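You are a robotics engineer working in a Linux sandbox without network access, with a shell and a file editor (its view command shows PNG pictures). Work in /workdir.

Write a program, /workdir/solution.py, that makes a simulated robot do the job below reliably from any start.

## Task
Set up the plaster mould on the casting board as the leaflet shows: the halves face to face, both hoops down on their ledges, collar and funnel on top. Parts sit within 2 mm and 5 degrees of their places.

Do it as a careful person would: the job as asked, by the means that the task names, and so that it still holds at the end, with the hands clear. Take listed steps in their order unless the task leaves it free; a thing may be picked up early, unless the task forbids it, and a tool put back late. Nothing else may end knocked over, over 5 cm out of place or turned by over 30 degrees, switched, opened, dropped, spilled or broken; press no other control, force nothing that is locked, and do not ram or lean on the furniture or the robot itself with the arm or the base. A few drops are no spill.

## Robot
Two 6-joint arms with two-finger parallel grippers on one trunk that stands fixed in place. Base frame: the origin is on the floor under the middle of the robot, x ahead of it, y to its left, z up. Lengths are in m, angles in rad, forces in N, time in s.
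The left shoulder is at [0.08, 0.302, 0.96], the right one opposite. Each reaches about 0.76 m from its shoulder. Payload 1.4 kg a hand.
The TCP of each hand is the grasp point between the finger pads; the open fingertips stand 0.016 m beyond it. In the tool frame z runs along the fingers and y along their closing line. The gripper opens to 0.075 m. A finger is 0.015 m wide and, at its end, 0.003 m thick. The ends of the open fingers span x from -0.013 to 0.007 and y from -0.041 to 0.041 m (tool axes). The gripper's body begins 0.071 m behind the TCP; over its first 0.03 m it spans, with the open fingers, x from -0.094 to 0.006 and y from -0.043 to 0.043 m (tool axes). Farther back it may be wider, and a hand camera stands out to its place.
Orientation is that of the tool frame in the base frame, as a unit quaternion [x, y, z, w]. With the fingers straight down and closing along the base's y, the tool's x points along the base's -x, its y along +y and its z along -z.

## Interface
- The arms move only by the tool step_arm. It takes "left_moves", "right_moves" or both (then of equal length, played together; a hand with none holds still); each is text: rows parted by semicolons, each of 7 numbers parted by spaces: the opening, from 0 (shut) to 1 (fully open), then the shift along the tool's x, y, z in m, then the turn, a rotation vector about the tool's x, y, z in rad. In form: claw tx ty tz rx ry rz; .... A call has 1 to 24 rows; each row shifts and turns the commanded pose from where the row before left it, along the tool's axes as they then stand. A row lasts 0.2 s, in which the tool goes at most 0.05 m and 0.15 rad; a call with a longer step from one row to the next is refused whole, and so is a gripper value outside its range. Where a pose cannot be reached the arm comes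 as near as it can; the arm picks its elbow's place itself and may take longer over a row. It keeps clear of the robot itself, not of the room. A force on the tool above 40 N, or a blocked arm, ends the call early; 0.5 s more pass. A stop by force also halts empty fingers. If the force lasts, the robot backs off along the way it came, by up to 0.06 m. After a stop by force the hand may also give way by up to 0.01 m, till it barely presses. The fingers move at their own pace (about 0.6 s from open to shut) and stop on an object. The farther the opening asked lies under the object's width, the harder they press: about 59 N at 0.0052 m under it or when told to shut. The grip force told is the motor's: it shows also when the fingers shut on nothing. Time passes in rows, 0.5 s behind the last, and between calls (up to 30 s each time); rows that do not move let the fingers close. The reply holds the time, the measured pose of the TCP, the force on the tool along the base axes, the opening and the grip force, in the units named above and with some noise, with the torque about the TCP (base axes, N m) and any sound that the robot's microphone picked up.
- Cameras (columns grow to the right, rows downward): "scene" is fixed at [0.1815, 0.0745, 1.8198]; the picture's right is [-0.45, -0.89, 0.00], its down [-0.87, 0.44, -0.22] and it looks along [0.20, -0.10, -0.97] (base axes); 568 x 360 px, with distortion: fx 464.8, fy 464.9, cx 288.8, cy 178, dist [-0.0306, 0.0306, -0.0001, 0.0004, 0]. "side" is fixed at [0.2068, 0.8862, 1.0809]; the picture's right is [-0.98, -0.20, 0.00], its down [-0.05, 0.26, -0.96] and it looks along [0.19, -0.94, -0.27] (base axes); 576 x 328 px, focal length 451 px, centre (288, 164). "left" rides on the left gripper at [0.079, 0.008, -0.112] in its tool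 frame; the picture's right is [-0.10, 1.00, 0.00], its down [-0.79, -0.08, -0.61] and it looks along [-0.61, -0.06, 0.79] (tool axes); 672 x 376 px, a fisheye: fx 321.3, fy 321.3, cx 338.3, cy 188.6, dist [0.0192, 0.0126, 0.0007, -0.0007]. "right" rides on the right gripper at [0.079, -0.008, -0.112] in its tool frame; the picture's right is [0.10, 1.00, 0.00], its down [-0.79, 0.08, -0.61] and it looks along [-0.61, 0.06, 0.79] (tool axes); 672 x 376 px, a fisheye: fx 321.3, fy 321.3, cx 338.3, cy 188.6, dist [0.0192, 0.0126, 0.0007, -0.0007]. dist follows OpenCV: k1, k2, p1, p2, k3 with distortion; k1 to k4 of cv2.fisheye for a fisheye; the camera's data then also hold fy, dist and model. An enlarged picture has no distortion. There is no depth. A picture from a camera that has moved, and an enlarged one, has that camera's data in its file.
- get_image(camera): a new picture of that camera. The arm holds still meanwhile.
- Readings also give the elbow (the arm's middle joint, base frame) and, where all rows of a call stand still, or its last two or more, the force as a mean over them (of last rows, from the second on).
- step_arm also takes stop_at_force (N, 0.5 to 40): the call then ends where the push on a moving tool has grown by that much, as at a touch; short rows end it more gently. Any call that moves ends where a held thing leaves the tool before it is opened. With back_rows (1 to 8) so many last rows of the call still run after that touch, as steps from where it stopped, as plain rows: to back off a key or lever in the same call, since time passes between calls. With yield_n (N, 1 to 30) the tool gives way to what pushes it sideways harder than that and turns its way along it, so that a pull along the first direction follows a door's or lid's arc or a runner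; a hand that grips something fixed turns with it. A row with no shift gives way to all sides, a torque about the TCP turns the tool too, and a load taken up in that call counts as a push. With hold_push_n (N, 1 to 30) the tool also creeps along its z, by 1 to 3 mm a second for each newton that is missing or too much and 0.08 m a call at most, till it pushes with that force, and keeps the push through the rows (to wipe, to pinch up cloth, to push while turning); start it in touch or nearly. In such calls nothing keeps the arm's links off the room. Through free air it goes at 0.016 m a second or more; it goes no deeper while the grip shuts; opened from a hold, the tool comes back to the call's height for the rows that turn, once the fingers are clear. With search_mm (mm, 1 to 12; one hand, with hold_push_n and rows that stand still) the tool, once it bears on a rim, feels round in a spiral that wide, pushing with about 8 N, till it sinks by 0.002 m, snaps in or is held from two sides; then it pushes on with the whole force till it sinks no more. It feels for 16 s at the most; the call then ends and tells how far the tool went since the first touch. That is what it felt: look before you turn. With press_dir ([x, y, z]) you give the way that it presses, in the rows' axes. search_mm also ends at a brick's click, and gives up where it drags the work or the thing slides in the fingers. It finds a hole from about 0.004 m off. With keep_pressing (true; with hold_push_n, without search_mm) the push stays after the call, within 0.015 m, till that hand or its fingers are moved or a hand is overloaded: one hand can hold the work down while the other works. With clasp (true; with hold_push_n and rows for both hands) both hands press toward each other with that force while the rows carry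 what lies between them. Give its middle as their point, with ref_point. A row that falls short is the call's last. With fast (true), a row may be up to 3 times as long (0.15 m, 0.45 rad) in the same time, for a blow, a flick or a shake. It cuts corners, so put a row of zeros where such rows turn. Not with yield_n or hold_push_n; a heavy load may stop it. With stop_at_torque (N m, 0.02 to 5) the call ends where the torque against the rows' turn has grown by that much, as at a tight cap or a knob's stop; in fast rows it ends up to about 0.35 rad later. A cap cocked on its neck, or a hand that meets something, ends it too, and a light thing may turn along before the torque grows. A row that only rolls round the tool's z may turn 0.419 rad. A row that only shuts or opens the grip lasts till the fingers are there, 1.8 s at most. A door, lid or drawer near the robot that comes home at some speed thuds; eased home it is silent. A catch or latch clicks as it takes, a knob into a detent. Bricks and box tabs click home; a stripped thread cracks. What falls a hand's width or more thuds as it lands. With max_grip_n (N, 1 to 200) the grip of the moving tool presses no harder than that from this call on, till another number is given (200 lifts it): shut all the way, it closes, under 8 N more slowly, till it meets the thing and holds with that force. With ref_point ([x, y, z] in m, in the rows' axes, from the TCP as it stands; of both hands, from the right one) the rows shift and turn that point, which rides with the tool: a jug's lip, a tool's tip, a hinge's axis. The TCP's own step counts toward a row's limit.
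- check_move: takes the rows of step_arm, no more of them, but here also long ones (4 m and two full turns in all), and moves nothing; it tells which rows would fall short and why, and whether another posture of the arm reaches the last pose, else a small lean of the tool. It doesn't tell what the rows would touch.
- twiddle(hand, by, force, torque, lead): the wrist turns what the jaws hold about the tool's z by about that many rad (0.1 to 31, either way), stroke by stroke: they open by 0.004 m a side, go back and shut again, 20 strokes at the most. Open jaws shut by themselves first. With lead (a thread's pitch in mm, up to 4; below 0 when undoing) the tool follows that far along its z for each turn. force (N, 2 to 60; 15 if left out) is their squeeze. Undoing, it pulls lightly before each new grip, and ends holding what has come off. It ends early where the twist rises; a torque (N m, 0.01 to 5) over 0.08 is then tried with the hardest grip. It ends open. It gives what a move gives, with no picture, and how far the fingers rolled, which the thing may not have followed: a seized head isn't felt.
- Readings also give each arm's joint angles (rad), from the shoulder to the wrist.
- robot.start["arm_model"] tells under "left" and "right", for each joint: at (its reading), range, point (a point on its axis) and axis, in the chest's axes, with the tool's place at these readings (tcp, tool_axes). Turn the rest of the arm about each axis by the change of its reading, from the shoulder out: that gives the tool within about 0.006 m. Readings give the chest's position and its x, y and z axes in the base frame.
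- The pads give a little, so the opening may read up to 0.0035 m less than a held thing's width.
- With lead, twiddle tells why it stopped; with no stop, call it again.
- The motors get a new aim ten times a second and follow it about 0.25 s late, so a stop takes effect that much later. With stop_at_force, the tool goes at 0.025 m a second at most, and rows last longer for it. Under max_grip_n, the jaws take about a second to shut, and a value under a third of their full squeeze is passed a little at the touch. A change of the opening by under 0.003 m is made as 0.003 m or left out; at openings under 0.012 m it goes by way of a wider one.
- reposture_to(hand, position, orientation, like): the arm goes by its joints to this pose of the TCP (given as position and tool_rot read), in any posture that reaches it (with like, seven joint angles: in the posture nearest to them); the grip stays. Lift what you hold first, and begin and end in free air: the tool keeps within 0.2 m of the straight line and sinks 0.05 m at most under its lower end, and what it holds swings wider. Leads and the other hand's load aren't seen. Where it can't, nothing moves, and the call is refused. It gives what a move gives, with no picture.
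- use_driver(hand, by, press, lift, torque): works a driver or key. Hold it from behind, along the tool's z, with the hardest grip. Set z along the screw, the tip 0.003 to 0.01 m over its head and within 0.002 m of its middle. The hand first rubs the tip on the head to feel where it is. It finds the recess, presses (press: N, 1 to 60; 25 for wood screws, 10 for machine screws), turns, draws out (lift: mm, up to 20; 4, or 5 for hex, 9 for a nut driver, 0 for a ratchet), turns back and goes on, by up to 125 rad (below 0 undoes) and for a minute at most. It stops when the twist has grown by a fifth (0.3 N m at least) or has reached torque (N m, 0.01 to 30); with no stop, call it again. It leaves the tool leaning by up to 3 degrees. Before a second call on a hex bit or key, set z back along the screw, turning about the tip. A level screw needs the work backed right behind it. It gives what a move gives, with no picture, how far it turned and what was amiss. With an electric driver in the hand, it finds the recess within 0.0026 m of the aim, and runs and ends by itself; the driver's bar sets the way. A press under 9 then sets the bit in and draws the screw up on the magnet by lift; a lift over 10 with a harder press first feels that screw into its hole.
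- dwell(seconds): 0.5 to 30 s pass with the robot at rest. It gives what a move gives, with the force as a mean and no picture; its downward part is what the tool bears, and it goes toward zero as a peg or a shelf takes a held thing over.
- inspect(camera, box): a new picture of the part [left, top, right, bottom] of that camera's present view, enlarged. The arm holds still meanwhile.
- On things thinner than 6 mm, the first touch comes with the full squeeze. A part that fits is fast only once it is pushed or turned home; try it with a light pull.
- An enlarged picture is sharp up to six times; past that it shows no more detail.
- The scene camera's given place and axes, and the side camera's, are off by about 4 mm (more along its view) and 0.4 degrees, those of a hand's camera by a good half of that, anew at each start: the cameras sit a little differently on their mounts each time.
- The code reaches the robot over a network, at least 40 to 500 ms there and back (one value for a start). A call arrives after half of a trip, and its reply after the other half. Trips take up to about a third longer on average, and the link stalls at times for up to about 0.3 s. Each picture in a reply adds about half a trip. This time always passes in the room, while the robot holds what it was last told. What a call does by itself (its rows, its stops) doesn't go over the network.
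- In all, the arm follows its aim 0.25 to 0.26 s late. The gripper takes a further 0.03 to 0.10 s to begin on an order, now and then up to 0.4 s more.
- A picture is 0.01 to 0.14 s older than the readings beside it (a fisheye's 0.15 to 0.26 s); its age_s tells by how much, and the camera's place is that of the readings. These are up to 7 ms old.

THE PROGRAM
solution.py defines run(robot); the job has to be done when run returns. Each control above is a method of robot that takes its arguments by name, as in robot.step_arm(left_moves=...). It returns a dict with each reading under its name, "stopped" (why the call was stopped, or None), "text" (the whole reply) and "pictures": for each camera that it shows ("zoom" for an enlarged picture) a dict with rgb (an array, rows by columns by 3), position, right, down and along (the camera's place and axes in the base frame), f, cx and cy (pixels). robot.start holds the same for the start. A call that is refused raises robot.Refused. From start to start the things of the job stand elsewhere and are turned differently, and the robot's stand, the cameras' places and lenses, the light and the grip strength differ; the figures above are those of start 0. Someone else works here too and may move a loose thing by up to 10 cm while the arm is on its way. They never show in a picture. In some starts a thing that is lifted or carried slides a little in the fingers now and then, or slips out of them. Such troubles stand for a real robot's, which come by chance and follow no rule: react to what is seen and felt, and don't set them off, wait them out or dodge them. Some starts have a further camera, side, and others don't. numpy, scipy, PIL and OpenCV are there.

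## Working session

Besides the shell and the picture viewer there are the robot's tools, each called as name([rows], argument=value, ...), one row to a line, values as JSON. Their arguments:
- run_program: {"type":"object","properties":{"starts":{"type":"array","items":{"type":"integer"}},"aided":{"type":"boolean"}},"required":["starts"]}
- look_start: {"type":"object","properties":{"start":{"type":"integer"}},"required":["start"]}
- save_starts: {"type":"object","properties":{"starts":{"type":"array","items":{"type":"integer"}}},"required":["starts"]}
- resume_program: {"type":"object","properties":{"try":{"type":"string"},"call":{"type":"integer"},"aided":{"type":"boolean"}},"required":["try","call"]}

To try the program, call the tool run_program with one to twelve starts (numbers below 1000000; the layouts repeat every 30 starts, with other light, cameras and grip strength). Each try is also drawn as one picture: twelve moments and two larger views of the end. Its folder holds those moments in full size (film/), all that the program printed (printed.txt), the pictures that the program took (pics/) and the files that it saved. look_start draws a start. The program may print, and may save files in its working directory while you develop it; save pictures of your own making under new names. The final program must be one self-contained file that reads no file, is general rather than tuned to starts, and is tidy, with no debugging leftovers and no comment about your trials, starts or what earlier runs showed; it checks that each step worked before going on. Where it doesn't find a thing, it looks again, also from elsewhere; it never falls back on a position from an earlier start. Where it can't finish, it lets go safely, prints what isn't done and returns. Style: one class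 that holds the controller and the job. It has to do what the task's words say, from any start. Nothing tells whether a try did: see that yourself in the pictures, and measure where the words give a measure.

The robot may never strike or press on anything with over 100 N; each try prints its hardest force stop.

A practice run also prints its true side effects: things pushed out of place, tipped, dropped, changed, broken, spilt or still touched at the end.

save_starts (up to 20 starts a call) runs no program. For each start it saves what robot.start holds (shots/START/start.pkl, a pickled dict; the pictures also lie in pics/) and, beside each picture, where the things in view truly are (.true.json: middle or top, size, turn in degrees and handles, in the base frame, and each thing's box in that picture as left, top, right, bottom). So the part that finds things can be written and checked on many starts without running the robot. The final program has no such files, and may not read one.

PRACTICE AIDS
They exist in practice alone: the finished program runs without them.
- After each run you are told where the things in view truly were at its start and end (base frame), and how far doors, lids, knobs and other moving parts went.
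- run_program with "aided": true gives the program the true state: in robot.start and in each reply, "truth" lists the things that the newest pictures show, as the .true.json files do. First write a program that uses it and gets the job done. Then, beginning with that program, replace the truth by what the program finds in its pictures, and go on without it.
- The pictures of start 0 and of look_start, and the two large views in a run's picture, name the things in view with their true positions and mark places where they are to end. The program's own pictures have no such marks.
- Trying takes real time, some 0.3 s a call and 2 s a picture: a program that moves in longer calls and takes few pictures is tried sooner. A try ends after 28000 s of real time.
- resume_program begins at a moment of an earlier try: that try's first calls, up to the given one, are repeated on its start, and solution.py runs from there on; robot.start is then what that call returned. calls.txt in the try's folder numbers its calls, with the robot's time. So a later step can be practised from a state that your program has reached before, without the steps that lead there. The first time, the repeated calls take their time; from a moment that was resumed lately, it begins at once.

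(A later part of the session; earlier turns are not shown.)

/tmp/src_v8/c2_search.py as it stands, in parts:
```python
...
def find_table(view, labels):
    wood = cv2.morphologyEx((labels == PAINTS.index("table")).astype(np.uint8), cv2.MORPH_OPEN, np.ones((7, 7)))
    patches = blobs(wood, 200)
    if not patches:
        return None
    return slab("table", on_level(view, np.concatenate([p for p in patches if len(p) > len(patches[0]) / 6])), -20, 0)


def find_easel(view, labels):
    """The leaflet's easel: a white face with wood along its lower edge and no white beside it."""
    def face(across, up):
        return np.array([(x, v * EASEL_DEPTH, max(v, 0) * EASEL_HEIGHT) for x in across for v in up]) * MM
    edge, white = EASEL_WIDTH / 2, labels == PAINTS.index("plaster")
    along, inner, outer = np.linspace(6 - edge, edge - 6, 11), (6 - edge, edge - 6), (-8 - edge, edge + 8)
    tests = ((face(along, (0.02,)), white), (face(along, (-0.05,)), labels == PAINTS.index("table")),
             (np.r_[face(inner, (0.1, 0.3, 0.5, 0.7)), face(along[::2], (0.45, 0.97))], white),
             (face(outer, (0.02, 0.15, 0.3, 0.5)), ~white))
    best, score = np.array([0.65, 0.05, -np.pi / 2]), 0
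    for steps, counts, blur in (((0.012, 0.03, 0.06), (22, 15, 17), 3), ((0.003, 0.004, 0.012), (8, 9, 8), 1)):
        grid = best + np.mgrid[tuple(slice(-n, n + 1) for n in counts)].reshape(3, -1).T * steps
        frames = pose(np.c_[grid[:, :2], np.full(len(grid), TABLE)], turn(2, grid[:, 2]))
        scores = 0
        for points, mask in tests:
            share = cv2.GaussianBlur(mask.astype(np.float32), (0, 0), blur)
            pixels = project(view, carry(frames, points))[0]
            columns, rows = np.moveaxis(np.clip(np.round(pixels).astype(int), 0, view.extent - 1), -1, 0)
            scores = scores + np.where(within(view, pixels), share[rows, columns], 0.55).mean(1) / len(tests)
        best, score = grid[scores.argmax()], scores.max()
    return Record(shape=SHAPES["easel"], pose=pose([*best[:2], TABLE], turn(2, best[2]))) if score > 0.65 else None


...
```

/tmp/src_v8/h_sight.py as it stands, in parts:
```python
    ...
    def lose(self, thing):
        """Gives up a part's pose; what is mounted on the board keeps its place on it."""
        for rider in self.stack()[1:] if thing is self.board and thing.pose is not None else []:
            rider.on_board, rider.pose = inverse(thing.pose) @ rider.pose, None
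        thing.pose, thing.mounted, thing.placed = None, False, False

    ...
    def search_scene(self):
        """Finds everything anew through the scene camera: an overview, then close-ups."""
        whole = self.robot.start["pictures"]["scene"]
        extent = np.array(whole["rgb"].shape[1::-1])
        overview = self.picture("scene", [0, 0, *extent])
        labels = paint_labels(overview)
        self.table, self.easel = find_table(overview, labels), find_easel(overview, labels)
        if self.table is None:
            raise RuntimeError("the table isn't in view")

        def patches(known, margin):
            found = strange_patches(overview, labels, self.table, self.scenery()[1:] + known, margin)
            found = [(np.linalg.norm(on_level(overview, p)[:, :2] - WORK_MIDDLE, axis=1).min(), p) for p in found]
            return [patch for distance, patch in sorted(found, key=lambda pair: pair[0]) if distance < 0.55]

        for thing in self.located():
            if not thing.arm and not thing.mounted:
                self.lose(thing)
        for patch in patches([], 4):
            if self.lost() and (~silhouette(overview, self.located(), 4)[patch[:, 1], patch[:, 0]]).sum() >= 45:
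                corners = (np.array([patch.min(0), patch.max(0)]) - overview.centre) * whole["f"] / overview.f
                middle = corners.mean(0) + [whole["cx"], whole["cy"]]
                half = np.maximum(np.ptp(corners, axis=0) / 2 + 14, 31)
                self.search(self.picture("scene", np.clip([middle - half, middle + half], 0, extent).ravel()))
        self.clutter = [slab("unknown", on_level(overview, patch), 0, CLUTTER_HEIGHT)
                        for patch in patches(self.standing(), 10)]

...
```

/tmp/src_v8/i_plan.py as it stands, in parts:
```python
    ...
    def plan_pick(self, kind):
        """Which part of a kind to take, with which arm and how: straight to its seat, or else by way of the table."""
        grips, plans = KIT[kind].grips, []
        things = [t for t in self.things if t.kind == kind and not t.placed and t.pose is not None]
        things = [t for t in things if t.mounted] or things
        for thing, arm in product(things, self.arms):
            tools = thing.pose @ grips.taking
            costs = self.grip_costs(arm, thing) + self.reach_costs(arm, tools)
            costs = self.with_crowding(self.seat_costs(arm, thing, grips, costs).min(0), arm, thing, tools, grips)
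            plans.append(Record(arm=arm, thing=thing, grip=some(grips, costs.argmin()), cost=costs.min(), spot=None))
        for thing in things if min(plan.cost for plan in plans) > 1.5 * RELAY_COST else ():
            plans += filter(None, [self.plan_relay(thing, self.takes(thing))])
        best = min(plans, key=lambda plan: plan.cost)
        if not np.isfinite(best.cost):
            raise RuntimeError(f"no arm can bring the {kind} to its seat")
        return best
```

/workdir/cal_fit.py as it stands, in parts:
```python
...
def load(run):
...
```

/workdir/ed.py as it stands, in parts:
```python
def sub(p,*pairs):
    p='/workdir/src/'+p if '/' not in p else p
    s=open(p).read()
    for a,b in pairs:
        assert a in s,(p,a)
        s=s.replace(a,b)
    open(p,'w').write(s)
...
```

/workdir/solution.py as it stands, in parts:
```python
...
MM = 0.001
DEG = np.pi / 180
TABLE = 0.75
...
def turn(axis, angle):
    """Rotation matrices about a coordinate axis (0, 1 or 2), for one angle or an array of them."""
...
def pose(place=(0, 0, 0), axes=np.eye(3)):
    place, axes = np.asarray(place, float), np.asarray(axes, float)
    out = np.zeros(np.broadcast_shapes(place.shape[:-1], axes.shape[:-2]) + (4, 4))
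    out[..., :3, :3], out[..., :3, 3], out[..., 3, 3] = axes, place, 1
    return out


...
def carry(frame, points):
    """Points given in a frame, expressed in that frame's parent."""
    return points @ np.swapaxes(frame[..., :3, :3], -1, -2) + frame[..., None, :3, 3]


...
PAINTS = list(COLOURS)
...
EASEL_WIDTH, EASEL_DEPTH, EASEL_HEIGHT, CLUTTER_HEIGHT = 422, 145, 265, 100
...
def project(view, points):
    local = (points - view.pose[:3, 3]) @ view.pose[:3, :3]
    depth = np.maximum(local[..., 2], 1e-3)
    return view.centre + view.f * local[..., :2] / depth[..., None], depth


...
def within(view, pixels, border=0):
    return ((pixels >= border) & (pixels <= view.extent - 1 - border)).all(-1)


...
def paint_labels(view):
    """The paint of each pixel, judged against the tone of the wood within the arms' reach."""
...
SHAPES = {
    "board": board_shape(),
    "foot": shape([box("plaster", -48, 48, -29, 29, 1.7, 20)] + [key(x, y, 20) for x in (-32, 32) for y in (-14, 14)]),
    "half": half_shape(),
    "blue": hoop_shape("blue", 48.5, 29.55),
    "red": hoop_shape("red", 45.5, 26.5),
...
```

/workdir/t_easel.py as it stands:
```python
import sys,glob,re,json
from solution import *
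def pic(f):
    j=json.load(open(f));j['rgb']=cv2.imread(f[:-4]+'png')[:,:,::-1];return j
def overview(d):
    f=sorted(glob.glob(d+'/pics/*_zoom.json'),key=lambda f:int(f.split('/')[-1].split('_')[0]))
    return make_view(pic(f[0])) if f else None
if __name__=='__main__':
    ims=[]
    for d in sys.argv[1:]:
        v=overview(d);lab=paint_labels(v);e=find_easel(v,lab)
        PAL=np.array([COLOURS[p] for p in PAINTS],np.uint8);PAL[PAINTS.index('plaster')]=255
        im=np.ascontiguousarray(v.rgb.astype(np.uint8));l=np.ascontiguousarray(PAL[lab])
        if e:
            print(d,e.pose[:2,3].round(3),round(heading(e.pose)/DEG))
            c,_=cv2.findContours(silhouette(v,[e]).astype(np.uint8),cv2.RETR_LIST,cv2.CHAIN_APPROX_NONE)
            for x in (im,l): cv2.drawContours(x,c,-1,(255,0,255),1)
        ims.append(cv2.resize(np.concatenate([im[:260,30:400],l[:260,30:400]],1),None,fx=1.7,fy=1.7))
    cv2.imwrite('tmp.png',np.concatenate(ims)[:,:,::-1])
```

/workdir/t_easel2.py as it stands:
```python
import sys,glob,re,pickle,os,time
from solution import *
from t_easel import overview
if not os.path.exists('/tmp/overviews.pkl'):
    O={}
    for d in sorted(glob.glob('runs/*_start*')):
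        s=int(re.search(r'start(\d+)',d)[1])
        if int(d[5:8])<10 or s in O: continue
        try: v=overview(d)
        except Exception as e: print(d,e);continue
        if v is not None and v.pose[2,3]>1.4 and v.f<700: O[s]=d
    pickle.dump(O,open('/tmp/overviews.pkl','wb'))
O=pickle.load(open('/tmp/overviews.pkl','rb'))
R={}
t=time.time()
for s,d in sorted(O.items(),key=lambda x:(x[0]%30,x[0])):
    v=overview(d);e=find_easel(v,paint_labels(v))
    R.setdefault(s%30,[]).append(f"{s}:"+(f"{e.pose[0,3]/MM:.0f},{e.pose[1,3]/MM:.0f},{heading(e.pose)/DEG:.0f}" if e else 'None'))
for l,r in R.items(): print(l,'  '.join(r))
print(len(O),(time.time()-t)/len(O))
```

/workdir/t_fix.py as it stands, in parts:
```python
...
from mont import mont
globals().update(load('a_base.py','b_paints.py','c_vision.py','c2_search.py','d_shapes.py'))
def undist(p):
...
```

```bash
cd /workdir; cat > t_easel3.py <<'E'
import sys,glob,re,pickle,os,time
from solution import *
from t_easel import overview
O=pickle.load(open('/tmp/overviews.pkl','rb'))
v=overview(O[128]);labels=paint_labels(v);view=v
def face(across, up):
    return np.array([(x, v * EASEL_DEPTH, max(v, 0) * EASEL_HEIGHT) for x in across for v in up]) * MM
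edge, white = EASEL_WIDTH / 2, labels == PAINTS.index("plaster")
along, inner, outer = np.linspace(6 - edge, edge - 6, 11), (6 - edge, edge - 6), (-8 - edge, edge + 8)
tests = ((face(along, (0.02,)), white), (face(along, (-0.05,)), labels == PAINTS.index("table")),
         (np.r_[face(inner, (0.1, 0.3, 0.5, 0.7)), face(along[::2], (0.45, 0.97))], white),
         (face(outer, (0.02, 0.15, 0.3, 0.5)), ~white))
def sc(grid,blur):
    frames = pose(np.c_[grid[:, :2], np.full(len(grid), TABLE)], turn(2, grid[:, 2]));out=[]
    for points, mask in tests:
        share = cv2.GaussianBlur(mask.astype(np.float32), (0, 0), blur)
        pixels = project(view, carry(frames, points))[0]
        columns, rows = np.moveaxis(np.clip(np.round(pixels).astype(int), 0, view.extent - 1), -1, 0)
        out.append(np.where(within(view, pixels), share[rows, columns], 0.55).mean(1))
    return np.array(out).T
for c in ([.67,.09,-87*DEG],[.635,.016,-65*DEG]):
  for blur in (3,1):
    grid=np.array(c)+np.mgrid[-8:9,-9:10,-8:9].reshape(3,-1).T*(0.003,0.004,0.012)
    s=sc(grid,blur);i=s.mean(1).argmax();print(blur,grid[i,:2].round(3),round(grid[i,2]/DEG),s[i].round(2),s[i].mean().round(3))
grid=np.array([0.65, 0.05, -np.pi / 2])+np.mgrid[-22:23,-15:16,-17:18].reshape(3,-1).T*(0.012, 0.03, 0.06)
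s=sc(grid,3)
for i in np.argsort(-s.mean(1))[:8]: print(grid[i,:2].round(3),round(grid[i,2]/DEG),s[i].round(2),s[i].mean().round(3))
E
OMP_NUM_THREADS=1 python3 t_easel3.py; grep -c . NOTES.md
```

```text
3 [0.679 0.09 ] -89 [0.52 0.73 0.72 0.73] 0.676
1 [0.682 0.086] -88 [0.86 0.89 0.83 0.79] 0.842
3 [0.641 0.016] -63 [0.34 0.77 0.58 0.94] 0.658
1 [0.635 0.02 ] -65 [0.34 0.88 0.56 0.98] 0.69
[0.638 0.02 ] -66 [0.29 0.81 0.58 0.91] 0.647
[0.662 0.11 ] -97 [0.39 0.74 0.54 0.91] 0.643
[0.638 0.02 ] -62 [0.33 0.74 0.56 0.92] 0.638
[0.65 0.02] -66 [0.37 0.7  0.61 0.86] 0.636
[0.674 0.08 ] -87 [0.39 0.76 0.7  0.69] 0.635
[0.65 0.02] -62 [0.41 0.65 0.66 0.81] 0.632
[ 0.674 -0.04 ] -66 [0.36 0.72 0.47 0.97] 0.63
[0.602 0.08 ] -76 [0.1  0.92 0.6  0.89] 0.629
7
```

```bash
cd /workdir; cat ed.py; python3 - <<'E'
from ed import *
sub('c2_search.py',
("""    best, score = np.array([0.65, 0.05, -np.pi / 2]), 0
    for steps, counts, blur in (((0.012, 0.03, 0.06), (22, 15, 17), 3), ((0.003, 0.004, 0.012), (8, 9, 8), 1)):
        grid = best + np.mgrid[tuple(slice(-n, n + 1) for n in counts)].reshape(3, -1).T * steps
        frames = pose(np.c_[grid[:, :2], np.full(len(grid), TABLE)], turn(2, grid[:, 2]))
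""","""    best = np.array([[0.65, 0.05, -np.pi / 2]])
    for steps, counts, blur, kept in (((0.012, 0.03, 0.06), (22, 15, 17), 3, 150),
                                      ((0.004, 0.006, 0.015), (2, 3, 2), 1, 10),
                                      ((0.003, 0.004, 0.012), (4, 4, 4), 1, 1)):
        offsets = np.mgrid[tuple(slice(-n, n + 1) for n in counts)].reshape(3, -1).T * steps
        grid = (best[:, None] + offsets).reshape(-1, 3)
        frames = pose(np.c_[grid[:, :2], np.full(len(grid), TABLE)], turn(2, grid[:, 2]))
"""),
("""        best, score = grid[scores.argmax()], scores.max()
    return Record(shape=SHAPES["easel"], pose=pose([*best[:2], TABLE], turn(2, best[2]))) if score > 0.65 else None
""","""        best = grid[np.argsort(-scores)[:kept]]
    return Record(shape=SHAPES["easel"], pose=frames[scores.argmax()]) if scores.max() > 0.65 else None
"""))
E
python3 build.py final; sed -i 's/^    return Record(shape=SHAPES\["easel"\], pose=frames\[scores.argmax()\])/    return Record(score=scores.max(), shape=SHAPES["easel"], pose=frames[scores.argmax()])/' solution.py; sed -i 's/{heading(e.pose)\/DEG:.0f}" if e/{heading(e.pose)\/DEG:.0f}({getattr(e,\x27score\x27,0):.2f})" if e/' t_easel2.py; OMP_NUM_THREADS=1 python3 t_easel2.py
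```

```text
def sub(p,*pairs):
    p='/workdir/src/'+p if '/' not in p else p
    s=open(p).read()
    for a,b in pairs:
        assert a in s,(p,a)
        s=s.replace(a,b)
    open(p,'w').write(s)
def between(p,a,b,new):
    p='/workdir/src/'+p if '/' not in p else p
    s=open(p).read();i=s.index(a);j=s.index(b,i) if b else len(s)
    open(p,'w').write(s[:i]+new+s[j:])
1924 lines
0 30:665,116,-102(0.96)  60:663,122,-101(0.94)  90:663,112,-101(0.91)  120:655,116,-101(0.94)
1 31:602,212,-43(0.91)  61:602,210,-42(0.94)  91:602,216,-42(0.94)  121:613,224,-42(0.94)
2 32:679,124,-89(0.88)  62:690,124,-89(0.94)  92:694,134,-89(0.93)  122:695,116,-89(0.93)
3 33:690,-42,-91(0.95)  63:694,-38,-91(0.95)  93:691,-42,-92(0.94)  123:694,-40,-91(0.91)
4 34:682,26,-93(0.90)  64:678,30,-93(0.93)  94:685,26,-93(0.93)  124:678,24,-93(0.93)
5 35:738,102,-99(0.91)  65:734,108,-98(0.89)  95:742,114,-98(0.94)  125:730,104,-99(0.90)
6 36:703,48,-93(0.92)  66:711,46,-93(0.96)  96:718,48,-92(0.93)  126:717,50,-92(0.93)
7 37:730,126,-87(0.95)  67:731,128,-87(0.88)  97:727,118,-87(0.93)  127:726,120,-87(0.91)
8 38:667,96,-88(0.89)  68:669,80,-88(0.90)  98:673,98,-87(0.90)  128:682,88,-88(0.85)
9 39:702,-8,-82(0.92)  69:706,-10,-82(0.90)  99:706,-14,-82(0.93)  129:706,-6,-81(0.91)
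10 40:631,-24,-91(0.91)  70:630,-26,-90(0.92)  100:635,-16,-91(0.92)  130:630,-20,-90(0.95)
11 41:599,-94,-88(0.95)  71:598,-94,-89(0.90)  101:594,-92,-88(0.91)  131:599,-94,-88(0.88)
12 42:655,134,-86(0.89)  72:658,122,-86(0.89)  102:654,126,-86(0.90)  132:647,128,-86(0.91)
13 43:759,70,-88(0.94)  73:758,66,-89(0.91)  103:762,82,-88(0.92)  133:762,72,-88(0.96)
14 14:661,-20,-85(0.92)  44:666,-22,-86(0.90)  74:651,-12,-85(0.92)  104:662,-8,-84(0.94)
15 45:606,44,-90(0.89)  75:610,48,-89(0.90)  105:613,42,-89(0.91)
16 46:682,-16,-92(0.92)  76:690,-16,-91(0.93)  106:682,-12,-92(0.92)
17 47:614,52,-75(0.91)  77:603,24,-74(0.92)  107:611,48,-75(0.91)
18 48:710,194,-88(0.86)  78:707,200,-88(0.95)  108:719,194,-88(0.95)
19 49:647,46,-88(0.89)  79:673,38,-88(0.94)  109:657,34,-88(0.91)
20 50:647,86,-87(0.93)  80:638,84,-87(0.91)  110:643,90,-87(0.90)
21 51:670,202,-101(0.92)  81:673,200,-101(0.94)  111:669,204,-102(0.92)
22 52:793,98,-87(0.94)  82:802,88,-87(0.96)  112:786,88,-87(0.92)
23 53:599,-54,-93(0.93)  83:603,-48,-92(0.92)  113:602,-58,-92(0.96)
24 54:639,18,-87(0.90)  84:627,12,-87(0.94)  114:626,6,-87(0.91)
25 55:650,-14,-97(0.95)  85:646,-22,-97(0.94)  115:649,-16,-97(0.95)
26 56:694,50,-92(0.93)  86:695,50,-91(0.95)  116:697,42,-91(0.92)
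27 57:606,20,-83(0.95)  87:598,10,-83(0.91)  117:594,22,-82(0.92)
28 58:729,-76,-86(0.91)  88:726,-62,-86(0.94)  118:739,-72,-86(0.95)
29 59:670,-18,-75(0.95)  89:682,-24,-75(0.95)  119:665,-16,-76(0.92)
105 0.5800879228682745
```

```bash
cd /workdir; python3 - <<'E'
from ed import *
sub('c2_search.py',("if scores.max() > 0.65 else None","if scores.max() > 0.7 else None"))
sub('h_sight.py',("find_table(overview, labels), find_easel(overview, labels)","find_table(overview, labels), find_easel(overview, labels) or self.easel"))
sub('i_plan.py',("""        if not np.isfinite(best.cost):
            raise RuntimeError(f"no arm""","""        if not np.isfinite(best.cost):
            for thing in things:
                self.lose(thing)
            raise RuntimeError(f"no arm"""))
E
python3 build.py final; cat t_plan.py; OMP_NUM_THREADS=1 python3 t_survey.py runs/040_start128; cat src/g_motion.py
```

```text
1926 lines
import sys,pickle,time,numpy as np
from solution import *
L=pickle.load(open('layouts.pkl','rb'))
KIND={'casting board':'board','plaster mould foot':'foot','plaster mould half':'half','blue mould hoop':'blue','red mould hoop':'red','plaster mould collar':'collar','yellow funnel':'funnel','funnel holder':'holder'}
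def undist(p):
    K=np.array([[p['f'],0,p['cx']-.5],[0,p['fy'],p['cy']-.5],[0,0,1]])
    q=dict(p);q.update(rgb=cv2.undistort(p['rgb'],K,np.array(p['dist'])));return q
def make(s):
    st=pickle.load(open(f'shots/{s}/start.pkl','rb'));job=MouldJob(Record(start=st))
    v=make_view(undist(st['pictures']['scene']));lab=paint_labels(v);job.table=find_table(v,lab);job.easel=find_easel(v,lab)
    for t in L[s]:
        if 'leaflet' in t['name']: job.easel=Record(shape=SHAPES['easel'],pose=pose([*t['centre'][:2],TABLE],turn(2,t['yaw']*DEG))@pose([0,-.0965,0]))
        if t['name'] in KIND:
            th=next(x for x in job.things if x.kind==KIND[t['name']] and x.pose is None);th.pose=pose([*t['centre'][:2],t['foot_top_z'][0]],turn(2,t['yaw']*DEG))
    for a in job.arms: a.read=a.aim=PARKED.copy()
    job.covariance*=0.02
    return job
def play(job,log=None):
    out=[]
    for kind in STEPS:
        while c:=job.plan_clearing():
            out.append(f'CLEAR {c.thing.kind} {c.arm.hand[0]}{c.cost:.0f} {c.spot[:2,3].round(3).tolist()}');c.thing.pose=c.spot
            if len(out)>9: break
        for k in range(3):
            try: p=job.plan_pick(kind)
            except RuntimeError as e:
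                th=next(x for x in job.things if x.kind==kind and not x.placed);g=KIT[kind].grips
                tk=[round(job.hold_costs(a,th,th.pose@g.taking,g,g.cost).min(),1) for a in job.arms];gv=[round(job.seat_costs(a,th,g,g.cost).min(),1) for a in job.arms]
                out.append(f'**{kind} FAIL take{list(map(float,tk))} give{list(map(float,gv))}**');p=Record(thing=th,spot=None);i=0;break
            odd='' if p.grip.cost<4 else 'w' if p.grip.width<.01 else 'x' if p.grip.width<.043 else 's%d'%(size(gap(p.grip.taking,p.grip.holding)[3:])/DEG+.5) if p.grip.cost>=8 else ''
            out.append(f"{kind[:3]}{'>' if p.spot is not None else ' '}{p.arm.hand[0].upper()}{p.cost:.0f}/{np.arcsin(-p.grip.holding[2,0])/DEG:.0f}{odd}")
            if p.spot is None: i=job.seat_costs(p.arm,p.thing,some(p.grip,None),0.)[:,0].argmin();break
            p.thing.pose=p.spot
        p.thing.pose=job.seats(kind)[i];p.thing.placed=p.thing.mounted=True
    return ' '.join(out)
if __name__=='__main__':
  for s in map(int,sys.argv[1:]):
    job=make(s);t0=time.time()
    print(s,play(job),f'{time.time()-t0:.0f}s',flush=True)
128 22.6s pics 8 shift [13. -7.] clutter [] [] {}


class MouldJob:
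    """Controller and job. One Kalman filter holds both arms' errors and every part's pose, in the scene camera's
    idea of the base frame. A step that fails raises RuntimeError; the job then draws back, looks and plans anew."""

    def __init__(self, robot):
        self.robot = robot
        self.reply = robot.start
        self.things = [Record(kind=kind, shape=SHAPES[kind], slot=slice(6 * i, 6 * i + 6), pose=None, rest=np.eye(4),
                              arm=None, mounted=False, placed=False, relayed=False, alarms=0, failures=[],
                              count=0, support=0.0)
                       for i, kind in enumerate(("board", "holder") + STEPS)]
        self.board, self.holder = self.things[:2]
        self.table, self.easel, self.clutter, self.surveys, self.fallen = None, None, [], 0, set()
        self.arms = []
        for i, hand in enumerate(SIDES):
            first, read = 6 * len(self.things) + len(ARM_MEAN) * i, self.reading(hand)
            self.arms.append(Record(hand=hand, slot=slice(first, first + len(ARM_MEAN)), model=ARM_MEAN.copy(),
                                    mount=None, read=read, aim=read, slack=np.zeros(6), drag=np.ones(6), parked=False,
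                                    width=self.reply[hand + "_grip_width"], opening=FULL_OPENING,
                                    thing=None, target=None, grip=None))
        self.covariance = block_diag(np.zeros((6 * len(self.things),) * 2), *(arm_prior(hand) for hand in SIDES))
        shared = np.zeros((len(self.covariance), 6))
        for arm in self.arms:
            shared[arm.slot][BASE] = lever(shoulder(arm.hand) - [*WORK_MIDDLE, TABLE]) * SCENE_SPREAD
        self.covariance += shared @ shared.T

    # ------------------------------------------------------------ where the arms are

    def reading(self, hand):
        """The joint angles as read, sharpened by the reading of the tool's pose."""
        joints = np.delete(self.reply[hand + "_joint angles"], 2)
        tool = pose(self.reply[hand + "_position"], Rotation.from_quat(self.reply[hand + "_tool_rot"]).as_matrix())
        rates = jacobian(hand, joints)[0] / READING_SPREAD[:, None]
        miss = gap(forward(hand, joints), tool) / READING_SPREAD
        return joints + np.linalg.solve(rates.T @ rates + np.eye(6) / 0.6e-3 ** 2, rates.T @ miss)

    def error_terms(self, arm, read, slack):
        """The matrix that turns an arm's first 24 model numbers into true minus read joint angles."""
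        return np.hstack([np.eye(6), np.diag(jacobian(arm.hand, read)[1]), -np.diag(slack), np.eye(6)])

    def error(self, arm, read, slack):
        return self.error_terms(arm, read, slack) @ arm.model[:BASE.start]

    def joints(self, arm):
        return arm.read + self.error(arm, arm.read, arm.slack)

    def base(self, arm):
        return nudged(pose(shoulder(arm.hand)), arm.model[BASE]) @ pose(-shoulder(arm.hand))

    def tool(self, arm, joints=None):
        return self.base(arm) @ forward(arm.hand, self.joints(arm) if joints is None else joints)

    def joints_for(self, arm, tool):
        return backward(arm.hand, inverse(self.base(arm)) @ tool)

    def margin(self, arm, joints):
        """How far true joint angles keep from the ends of their range."""
        read = joints - self.error(arm, arm.read, np.zeros(6))
        return (BOUNDS - np.maximum(read @ LIMITS.T, joints @ LIMITS.T)).min(-1)

    def tool_rates(self, arm):
        """The tool's nudge for a change of the filter's state."""
        rates = np.zeros((6, len(self.covariance)))
        own = rates[:, arm.slot]
        own[:, :BASE.start] = jacobian(arm.hand, self.joints(arm))[0] @ self.error_terms(arm, arm.read, arm.slack)
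        own[:, BASE] = lever(self.tool(arm)[:3, 3] - shoulder(arm.hand))
        return rates

    def doubt(self, arm):
        """The standard deviation of the tool's place relative to the board."""
        rates = self.tool_rates(arm)[:3]
        rates[:, self.board.slot] = -np.eye(6)[:3]
        return float(np.sqrt(np.trace(rates @ self.covariance @ rates.T)))

    # ------------------------------------------------------------ moving

    def take_readings(self, reply):
        self.reply = reply
        for arm in self.arms:
            if arm.hand + "_position" not in reply:
                continue
            read = self.reading(arm.hand)
            moved, arm.read, arm.width = read - arm.read, read, reply[arm.hand + "_grip_width"]
            arm.slack = np.clip(arm.slack + moved / np.maximum(PLAY, 1.5e-3), -1, 1)
            kept, passing = np.exp(-size(moved) / 0.8), np.arange(arm.slot.start, arm.slot.stop)[PASSING]
            arm.model[PASSING] *= kept
            self.covariance[passing] *= kept
            self.covariance[:, passing] *= kept
            self.covariance[passing, passing] += (1 - kept ** 2) * ARM_SPREAD[PASSING] ** 2
            if arm.thing:
                arm.thing.pose = self.tool(arm) @ arm.thing.in_hand

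    def holds(self, arm):
        """Whether the opening fits the grip."""
        width = arm.grip.width
        return max(width - 4.5 * MM, 0.3 * width) < arm.width < width + 2.5 * MM + 0.025 * arm.grip.twist

    def play(self, arm, aims):
        """Sends commanded joint angles as rows, in as many calls as it takes."""
        rows, last = [], arm.aim
        for aim in aims:
            step = gap(forward(arm.hand, last), forward(arm.hand, aim))
            count = int(max(size(step[:3]) / 0.045, size(step[3:]) / 0.135)) + 1
            rows += list(np.linspace(last, aim, count + 1)[1:])
            last = aim
        for batch in np.array_split(rows, (len(rows) + 23) // 24):
            frames = forward(arm.hand, np.r_[[arm.aim], batch])
            steps = [(arm.opening / FULL_OPENING, *gap(np.eye(4), step)) for step in inverse(frames[:-1]) @ frames[1:]]
            text = "; ".join(" ".join(f"{value:.7f}" for value in step) for step in steps)
            self.take_readings(self.robot.step_arm(**{arm.hand + "_moves": text}, max_grip_n=SQUEEZE))
            arm.aim, arm.parked = batch[-1], False
            if self.reply["stopped"] or np.abs(arm.aim - arm.read).max() > 0.15:
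                arm.aim = arm.read
                raise RuntimeError(f"the {arm.hand} arm stopped short: {self.reply['stopped']}")
            if arm.thing and not self.holds(arm):
                raise RuntimeError(f"the {arm.thing.kind} slipped")

    def drive(self, arm, path, free=True):
        """Follows true joint angles, one set a row, leading each joint by its friction and play in the way it turns.

        After a move through free air, what the joints still lack corrects the idea of the commanded pose.
        """
        goal, way, slack, aims = self.joints(arm), np.zeros(6), arm.slack, []
        start, weight = goal, KIT[arm.thing.kind].weight if arm.thing else 0.0
        for joints in path:
            moving = np.abs(joints - goal) > 0.5e-3
            way, goal = np.where(moving, np.sign(joints - goal), way), np.where(moving, joints, goal)
            slack = np.where(way != 0, way, slack)
            rates, torques = jacobian(arm.hand, goal)
            friction = FRICTION + FRICTION_PER_TORQUE * np.abs(torques)
            read = goal - self.error(arm, goal - arm.model[OFFSETS], slack)
            aims.append(read + friction * arm.drag * way + DROOP * weight * rates[2])
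        self.play(arm, aims + aims[-1:] * (1 + (len(aims) > 5)))
        turned_back = (way * (goal - start) < 0) | (np.ptp(np.r_[[start], path], axis=0) > 0.03)
        arm.slack = np.where(turned_back, slack, arm.slack)
        if free:
            lack, gain = np.clip(read - arm.read, -0.04, 0.04), 0.1 / (1 + (2 * SCATTER / friction) ** 2)
            dragged = (lack + np.sign(lack) * friction) * (np.abs(lack) > SCATTER)
            arm.aim = arm.aim - 0.4 * np.where(way != 0, lack, dragged)
            arm.drag = np.clip(arm.drag + gain * np.clip(lack * way / friction, -1, 1), 0.5, 1.8)

    def glide(self, arm, goal, pace=8 * MM, free=True):
        """Takes the tool along a straight line, at so much a row."""
        start = self.tool(arm)
        step = gap(start, goal)
        count = int(max(size(step[:3]), 0.15 * size(step[3:])) / pace) + 1
        path = self.joints_for(arm, np.array([nudged(start, step * (row + 1) / count) for row in range(count)]))
        if self.margin(arm, path[-1]) < min(0.0, self.margin(arm, self.joints(arm))):
            raise RuntimeError(f"the {arm.hand} arm can't reach that far")
        self.drive(arm, path, free)

    def rise(self, arm, by, pace=8 * MM):
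        """Takes the tool straight up, letting it lean where the reach ends."""
        path, count = [self.joints(arm)], int(by / pace) + 1
        for _ in range(count):
            path.append(displaced(arm.hand, path[-1], by / count * UP))
        self.drive(arm, path[1:])

    def offset(self, arm, goal):
        """The nudge that would take the held part, or else the tool, to where it belongs with the tool at a goal."""
        point = arm.thing.in_hand if arm.thing else np.eye(4)
        return gap(self.tool(arm) @ point, goal @ point)

    def miss(self, arm, goal):
        return size(self.offset(arm, goal) * MISS_WEIGHTS)

    def inch(self, arm, goal, free=True):
        """A short move toward a pose with those joints that gain more than they scatter; False if there are none."""
        joints, point = self.joints(arm), arm.thing.pose[:3, 3] if arm.thing else self.tool(arm)[:3, 3]
        rates = MISS_WEIGHTS[:, None] * lever(point - self.tool(arm)[:3, 3]) @ jacobian(arm.hand, joints)[0]
        wanted, used = self.offset(arm, goal) * MISS_WEIGHTS, rates * JOINT_SETS[:, None]
        moves = (inverse(np.swapaxes(used, 1, 2) @ used + 2e-5 * np.eye(6)) @ (wanted @ used)[..., None])[..., 0]
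        left = ((moves @ rates.T - wanted) ** 2).sum(1) + 0.5 * ((used * SCATTER) ** 2).sum((1, 2))
        move = moves[left.argmin()]
        if not move.any() or self.margin(arm, joints + move) < min(0.0, self.margin(arm, joints)):
            return False
        count = int(size(self.offset(arm, goal)[:3]) / (3 * MM)) + 1
        self.drive(arm, np.linspace(joints, joints + move, count + 1)[1:], free)
        return True

    def settle(self, arm, goal, within, tries=3, free=True):
        """Corrects the joints until the tool rests at a pose."""
        for _ in range(tries):
            if self.miss(arm, goal) < within:
                break
            if self.miss(arm, goal) > 3.5 * MM:
                self.glide(arm, goal, free=free)
            elif not self.inch(arm, goal, free):
                break

    def come_to_rest(self, arm):
        for _ in range(4):
            before = self.tool(arm)
            self.take_readings(self.robot.dwell(seconds=0.5))
            if size(gap(before, self.tool(arm))[:3]) < 0.6 * MM:
                break

    def work_jaws(self, arm, opening):
        arm.opening = opening
        self.play(arm, [arm.aim] * (6 if opening == 0 else 3))

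    def spheres(self, arm):
        """Centres (tool frame) and radii that cover the hand and what it holds."""
        if not arm.thing:
            return hand_points(max(arm.opening, arm.width)), HAND.radii
        load = carry(arm.thing.in_hand, np.r_[arm.thing.shape.points[::5], arm.thing.shape.corners[::3]])
        return np.r_[hand_points(arm.width), load], np.r_[HAND.radii, np.zeros(len(load))]

    def surroundings(self, besides=None):
        """All that stands on the table."""
        return self.clutter + self.scenery()[1:] + [thing for thing in self.standing() if thing is not besides]

    def other(self, arm):
        return self.arms[arm is self.arms[0]]

    def obstacles(self, arm):
        """All that this arm's hand must keep off, the table apart."""
        return self.surroundings() + [TRUNK, Record(shape=SHAPES["hand"], pose=self.tool(self.other(arm)))]

    def standing(self):
        return [thing for thing in self.things if thing.pose is not None and not thing.arm]

    def route(self, arm, goal, floor=0.0):
        """The lowest way through the air, not under a floor, to some joint angles that keeps clear of everything."""
        start, (centres, radii) = self.joints(arm), self.spheres(arm)
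        bodies, wanted = self.obstacles(arm) + [TABLE_LEVEL], min(14 * MM + 1.5 * self.doubt(arm), 50 * MM)
        best, best_lack = None, np.inf
        for level, back in ROUTE_CHOICES:
            def raised(joints, inward=0.0):
                place = forward(arm.hand, joints)[:3, 3]
                toward = (shoulder(arm.hand) - place) * [1, 1, 0]
                up = max(TABLE + max(level, floor) - place[2], 0)
                share = min(inward, size(toward) - 0.22) / size(toward)
                return displaced(arm.hand, joints, up * UP + share * toward) if up or inward else joints
            ends = raised(start), raised(goal)
            corners = [start, ends[0], raised((ends[0] + ends[1]) / 2, back), ends[1], goal]
            path = [start]
            for a, b in zip(corners, corners[1:]):
                step = gap(forward(arm.hand, a), forward(arm.hand, b))
                count = np.ceil(max(size(step[:3]) / 0.012, np.abs(b - a).max() / 0.04, size(step[3:]) / 0.055))
                path += list(np.linspace(a, b, int(count) + 1)[1:])
            tools = self.tool(arm, np.array(path))
            gaps = clearance(carry(tools, centres), radii, bodies)
            away = [np.linalg.norm(tools[:, :3, 3] - tools[end, :3, 3], axis=1) for end in (0, -1)]
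            allowed = np.minimum(wanted, np.minimum(gaps[0] + 0.15 * away[0], gaps[-1] + 0.15 * away[1]) - 2 * MM)
            lack = (allowed - gaps).max()
            if lack < best_lack and gaps.min() > min(gaps[0], gaps[-1], 5 * MM) - 2 * MM:
                best, best_lack = np.array(path), lack
            if best_lack <= 0:
                break
        if best is None:
            raise RuntimeError(f"no free way for the {arm.hand} arm")
        return best

    def travel(self, arm, goal):
        """Goes to some joint angles; high over the table while it isn't known where everything stands."""
        floor = 0.0 if self.surveys and not self.lost() else 0.2
        self.drive(arm, self.route(arm, goal, floor)[::-2][::-1])

    def park(self, arm):
        if not arm.parked:
            self.travel(arm, PARKED)
            arm.parked = True
```

```bash
cd /workdir; python3 build.py; cat sm.sh; cat build.py
```

```text
2092 lines
#!/bin/bash
# summary of troubles for runs matching a prefix
for r in runs/$1*; do [ -f $r/log.txt ] && { s=$(grep -h "TROUBLE" $r/log.txt | sed 's/.*TROUBLE //' | cut -c1-60 | sort | uniq -c | sed 's/^ *//' | tr '\n' ';'); echo "$r $(tail -1 $r/printed.txt) $s"; }; done
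import sys,glob
parts=sorted(f for f in glob.glob('/workdir/src/*.py') if not f.split('/')[-1].startswith('z_'))
parts.sort(key=lambda f:f.split('/')[-1].replace('c_','c1_'))
s=''.join(open(f).read() for f in parts)
if 'final' not in sys.argv: s+=open('/workdir/src/z_debug.py').read()
for a in sys.argv[1:]:
    if a.endswith('.py'): s+=open(a).read()
compile(s,'solution.py','exec')
open('/workdir/solution.py','w').write(s)
print(len(s.splitlines()),'lines')
```

run_program(starts=[128])

```text
start 128: the program ran to its end; ended at 576 s after 365 calls; force stops 0; side effects: none; picture: runs/041_start128/film.png
truly, at the start (base frame, m): casting board middle [0.498, 0.066, 0.763], turned -86.0 degrees; plaster mould foot middle [0.38, 0.277, 0.763], turned -72.0 degrees; plaster mould half middle [0.61, 0.074, 0.793], turned 8.0 degrees; plaster mould half middle [0.535, -0.143, 0.793], turned -158.0 degrees; blue mould hoop middle [0.486, 0.334, 0.757], turned 106.0 degrees; red mould hoop middle [0.6, 0.259, 0.757], turned -90.0 degrees; plaster mould collar middle [0.397, -0.146, 0.76], turned 178.0 degrees; yellow funnel middle [0.375, 0.075, 0.781], turned -56.0 degrees; funnel holder middle [0.375, 0.075, 0.76], turned -56.0 degrees
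truly, at the end (base frame, m): casting board middle [0.498, 0.066, 0.763], turned -86.0 degrees; plaster mould foot middle [0.499, 0.066, 0.783], turned -85.0 degrees; plaster mould half middle [0.5, 0.042, 0.833], turned -86.0 degrees; plaster mould half middle [0.497, 0.09, 0.833], turned 94.0 degrees; blue mould hoop middle [0.498, 0.066, 0.815], turned 95.0 degrees; red mould hoop middle [0.498, 0.066, 0.849], turned -86.0 degrees; plaster mould collar middle [0.499, 0.066, 0.88], turned 94.0 degrees; yellow funnel middle [0.498, 0.066, 0.9], turned 31.0 degrees
The mould is set up.
```

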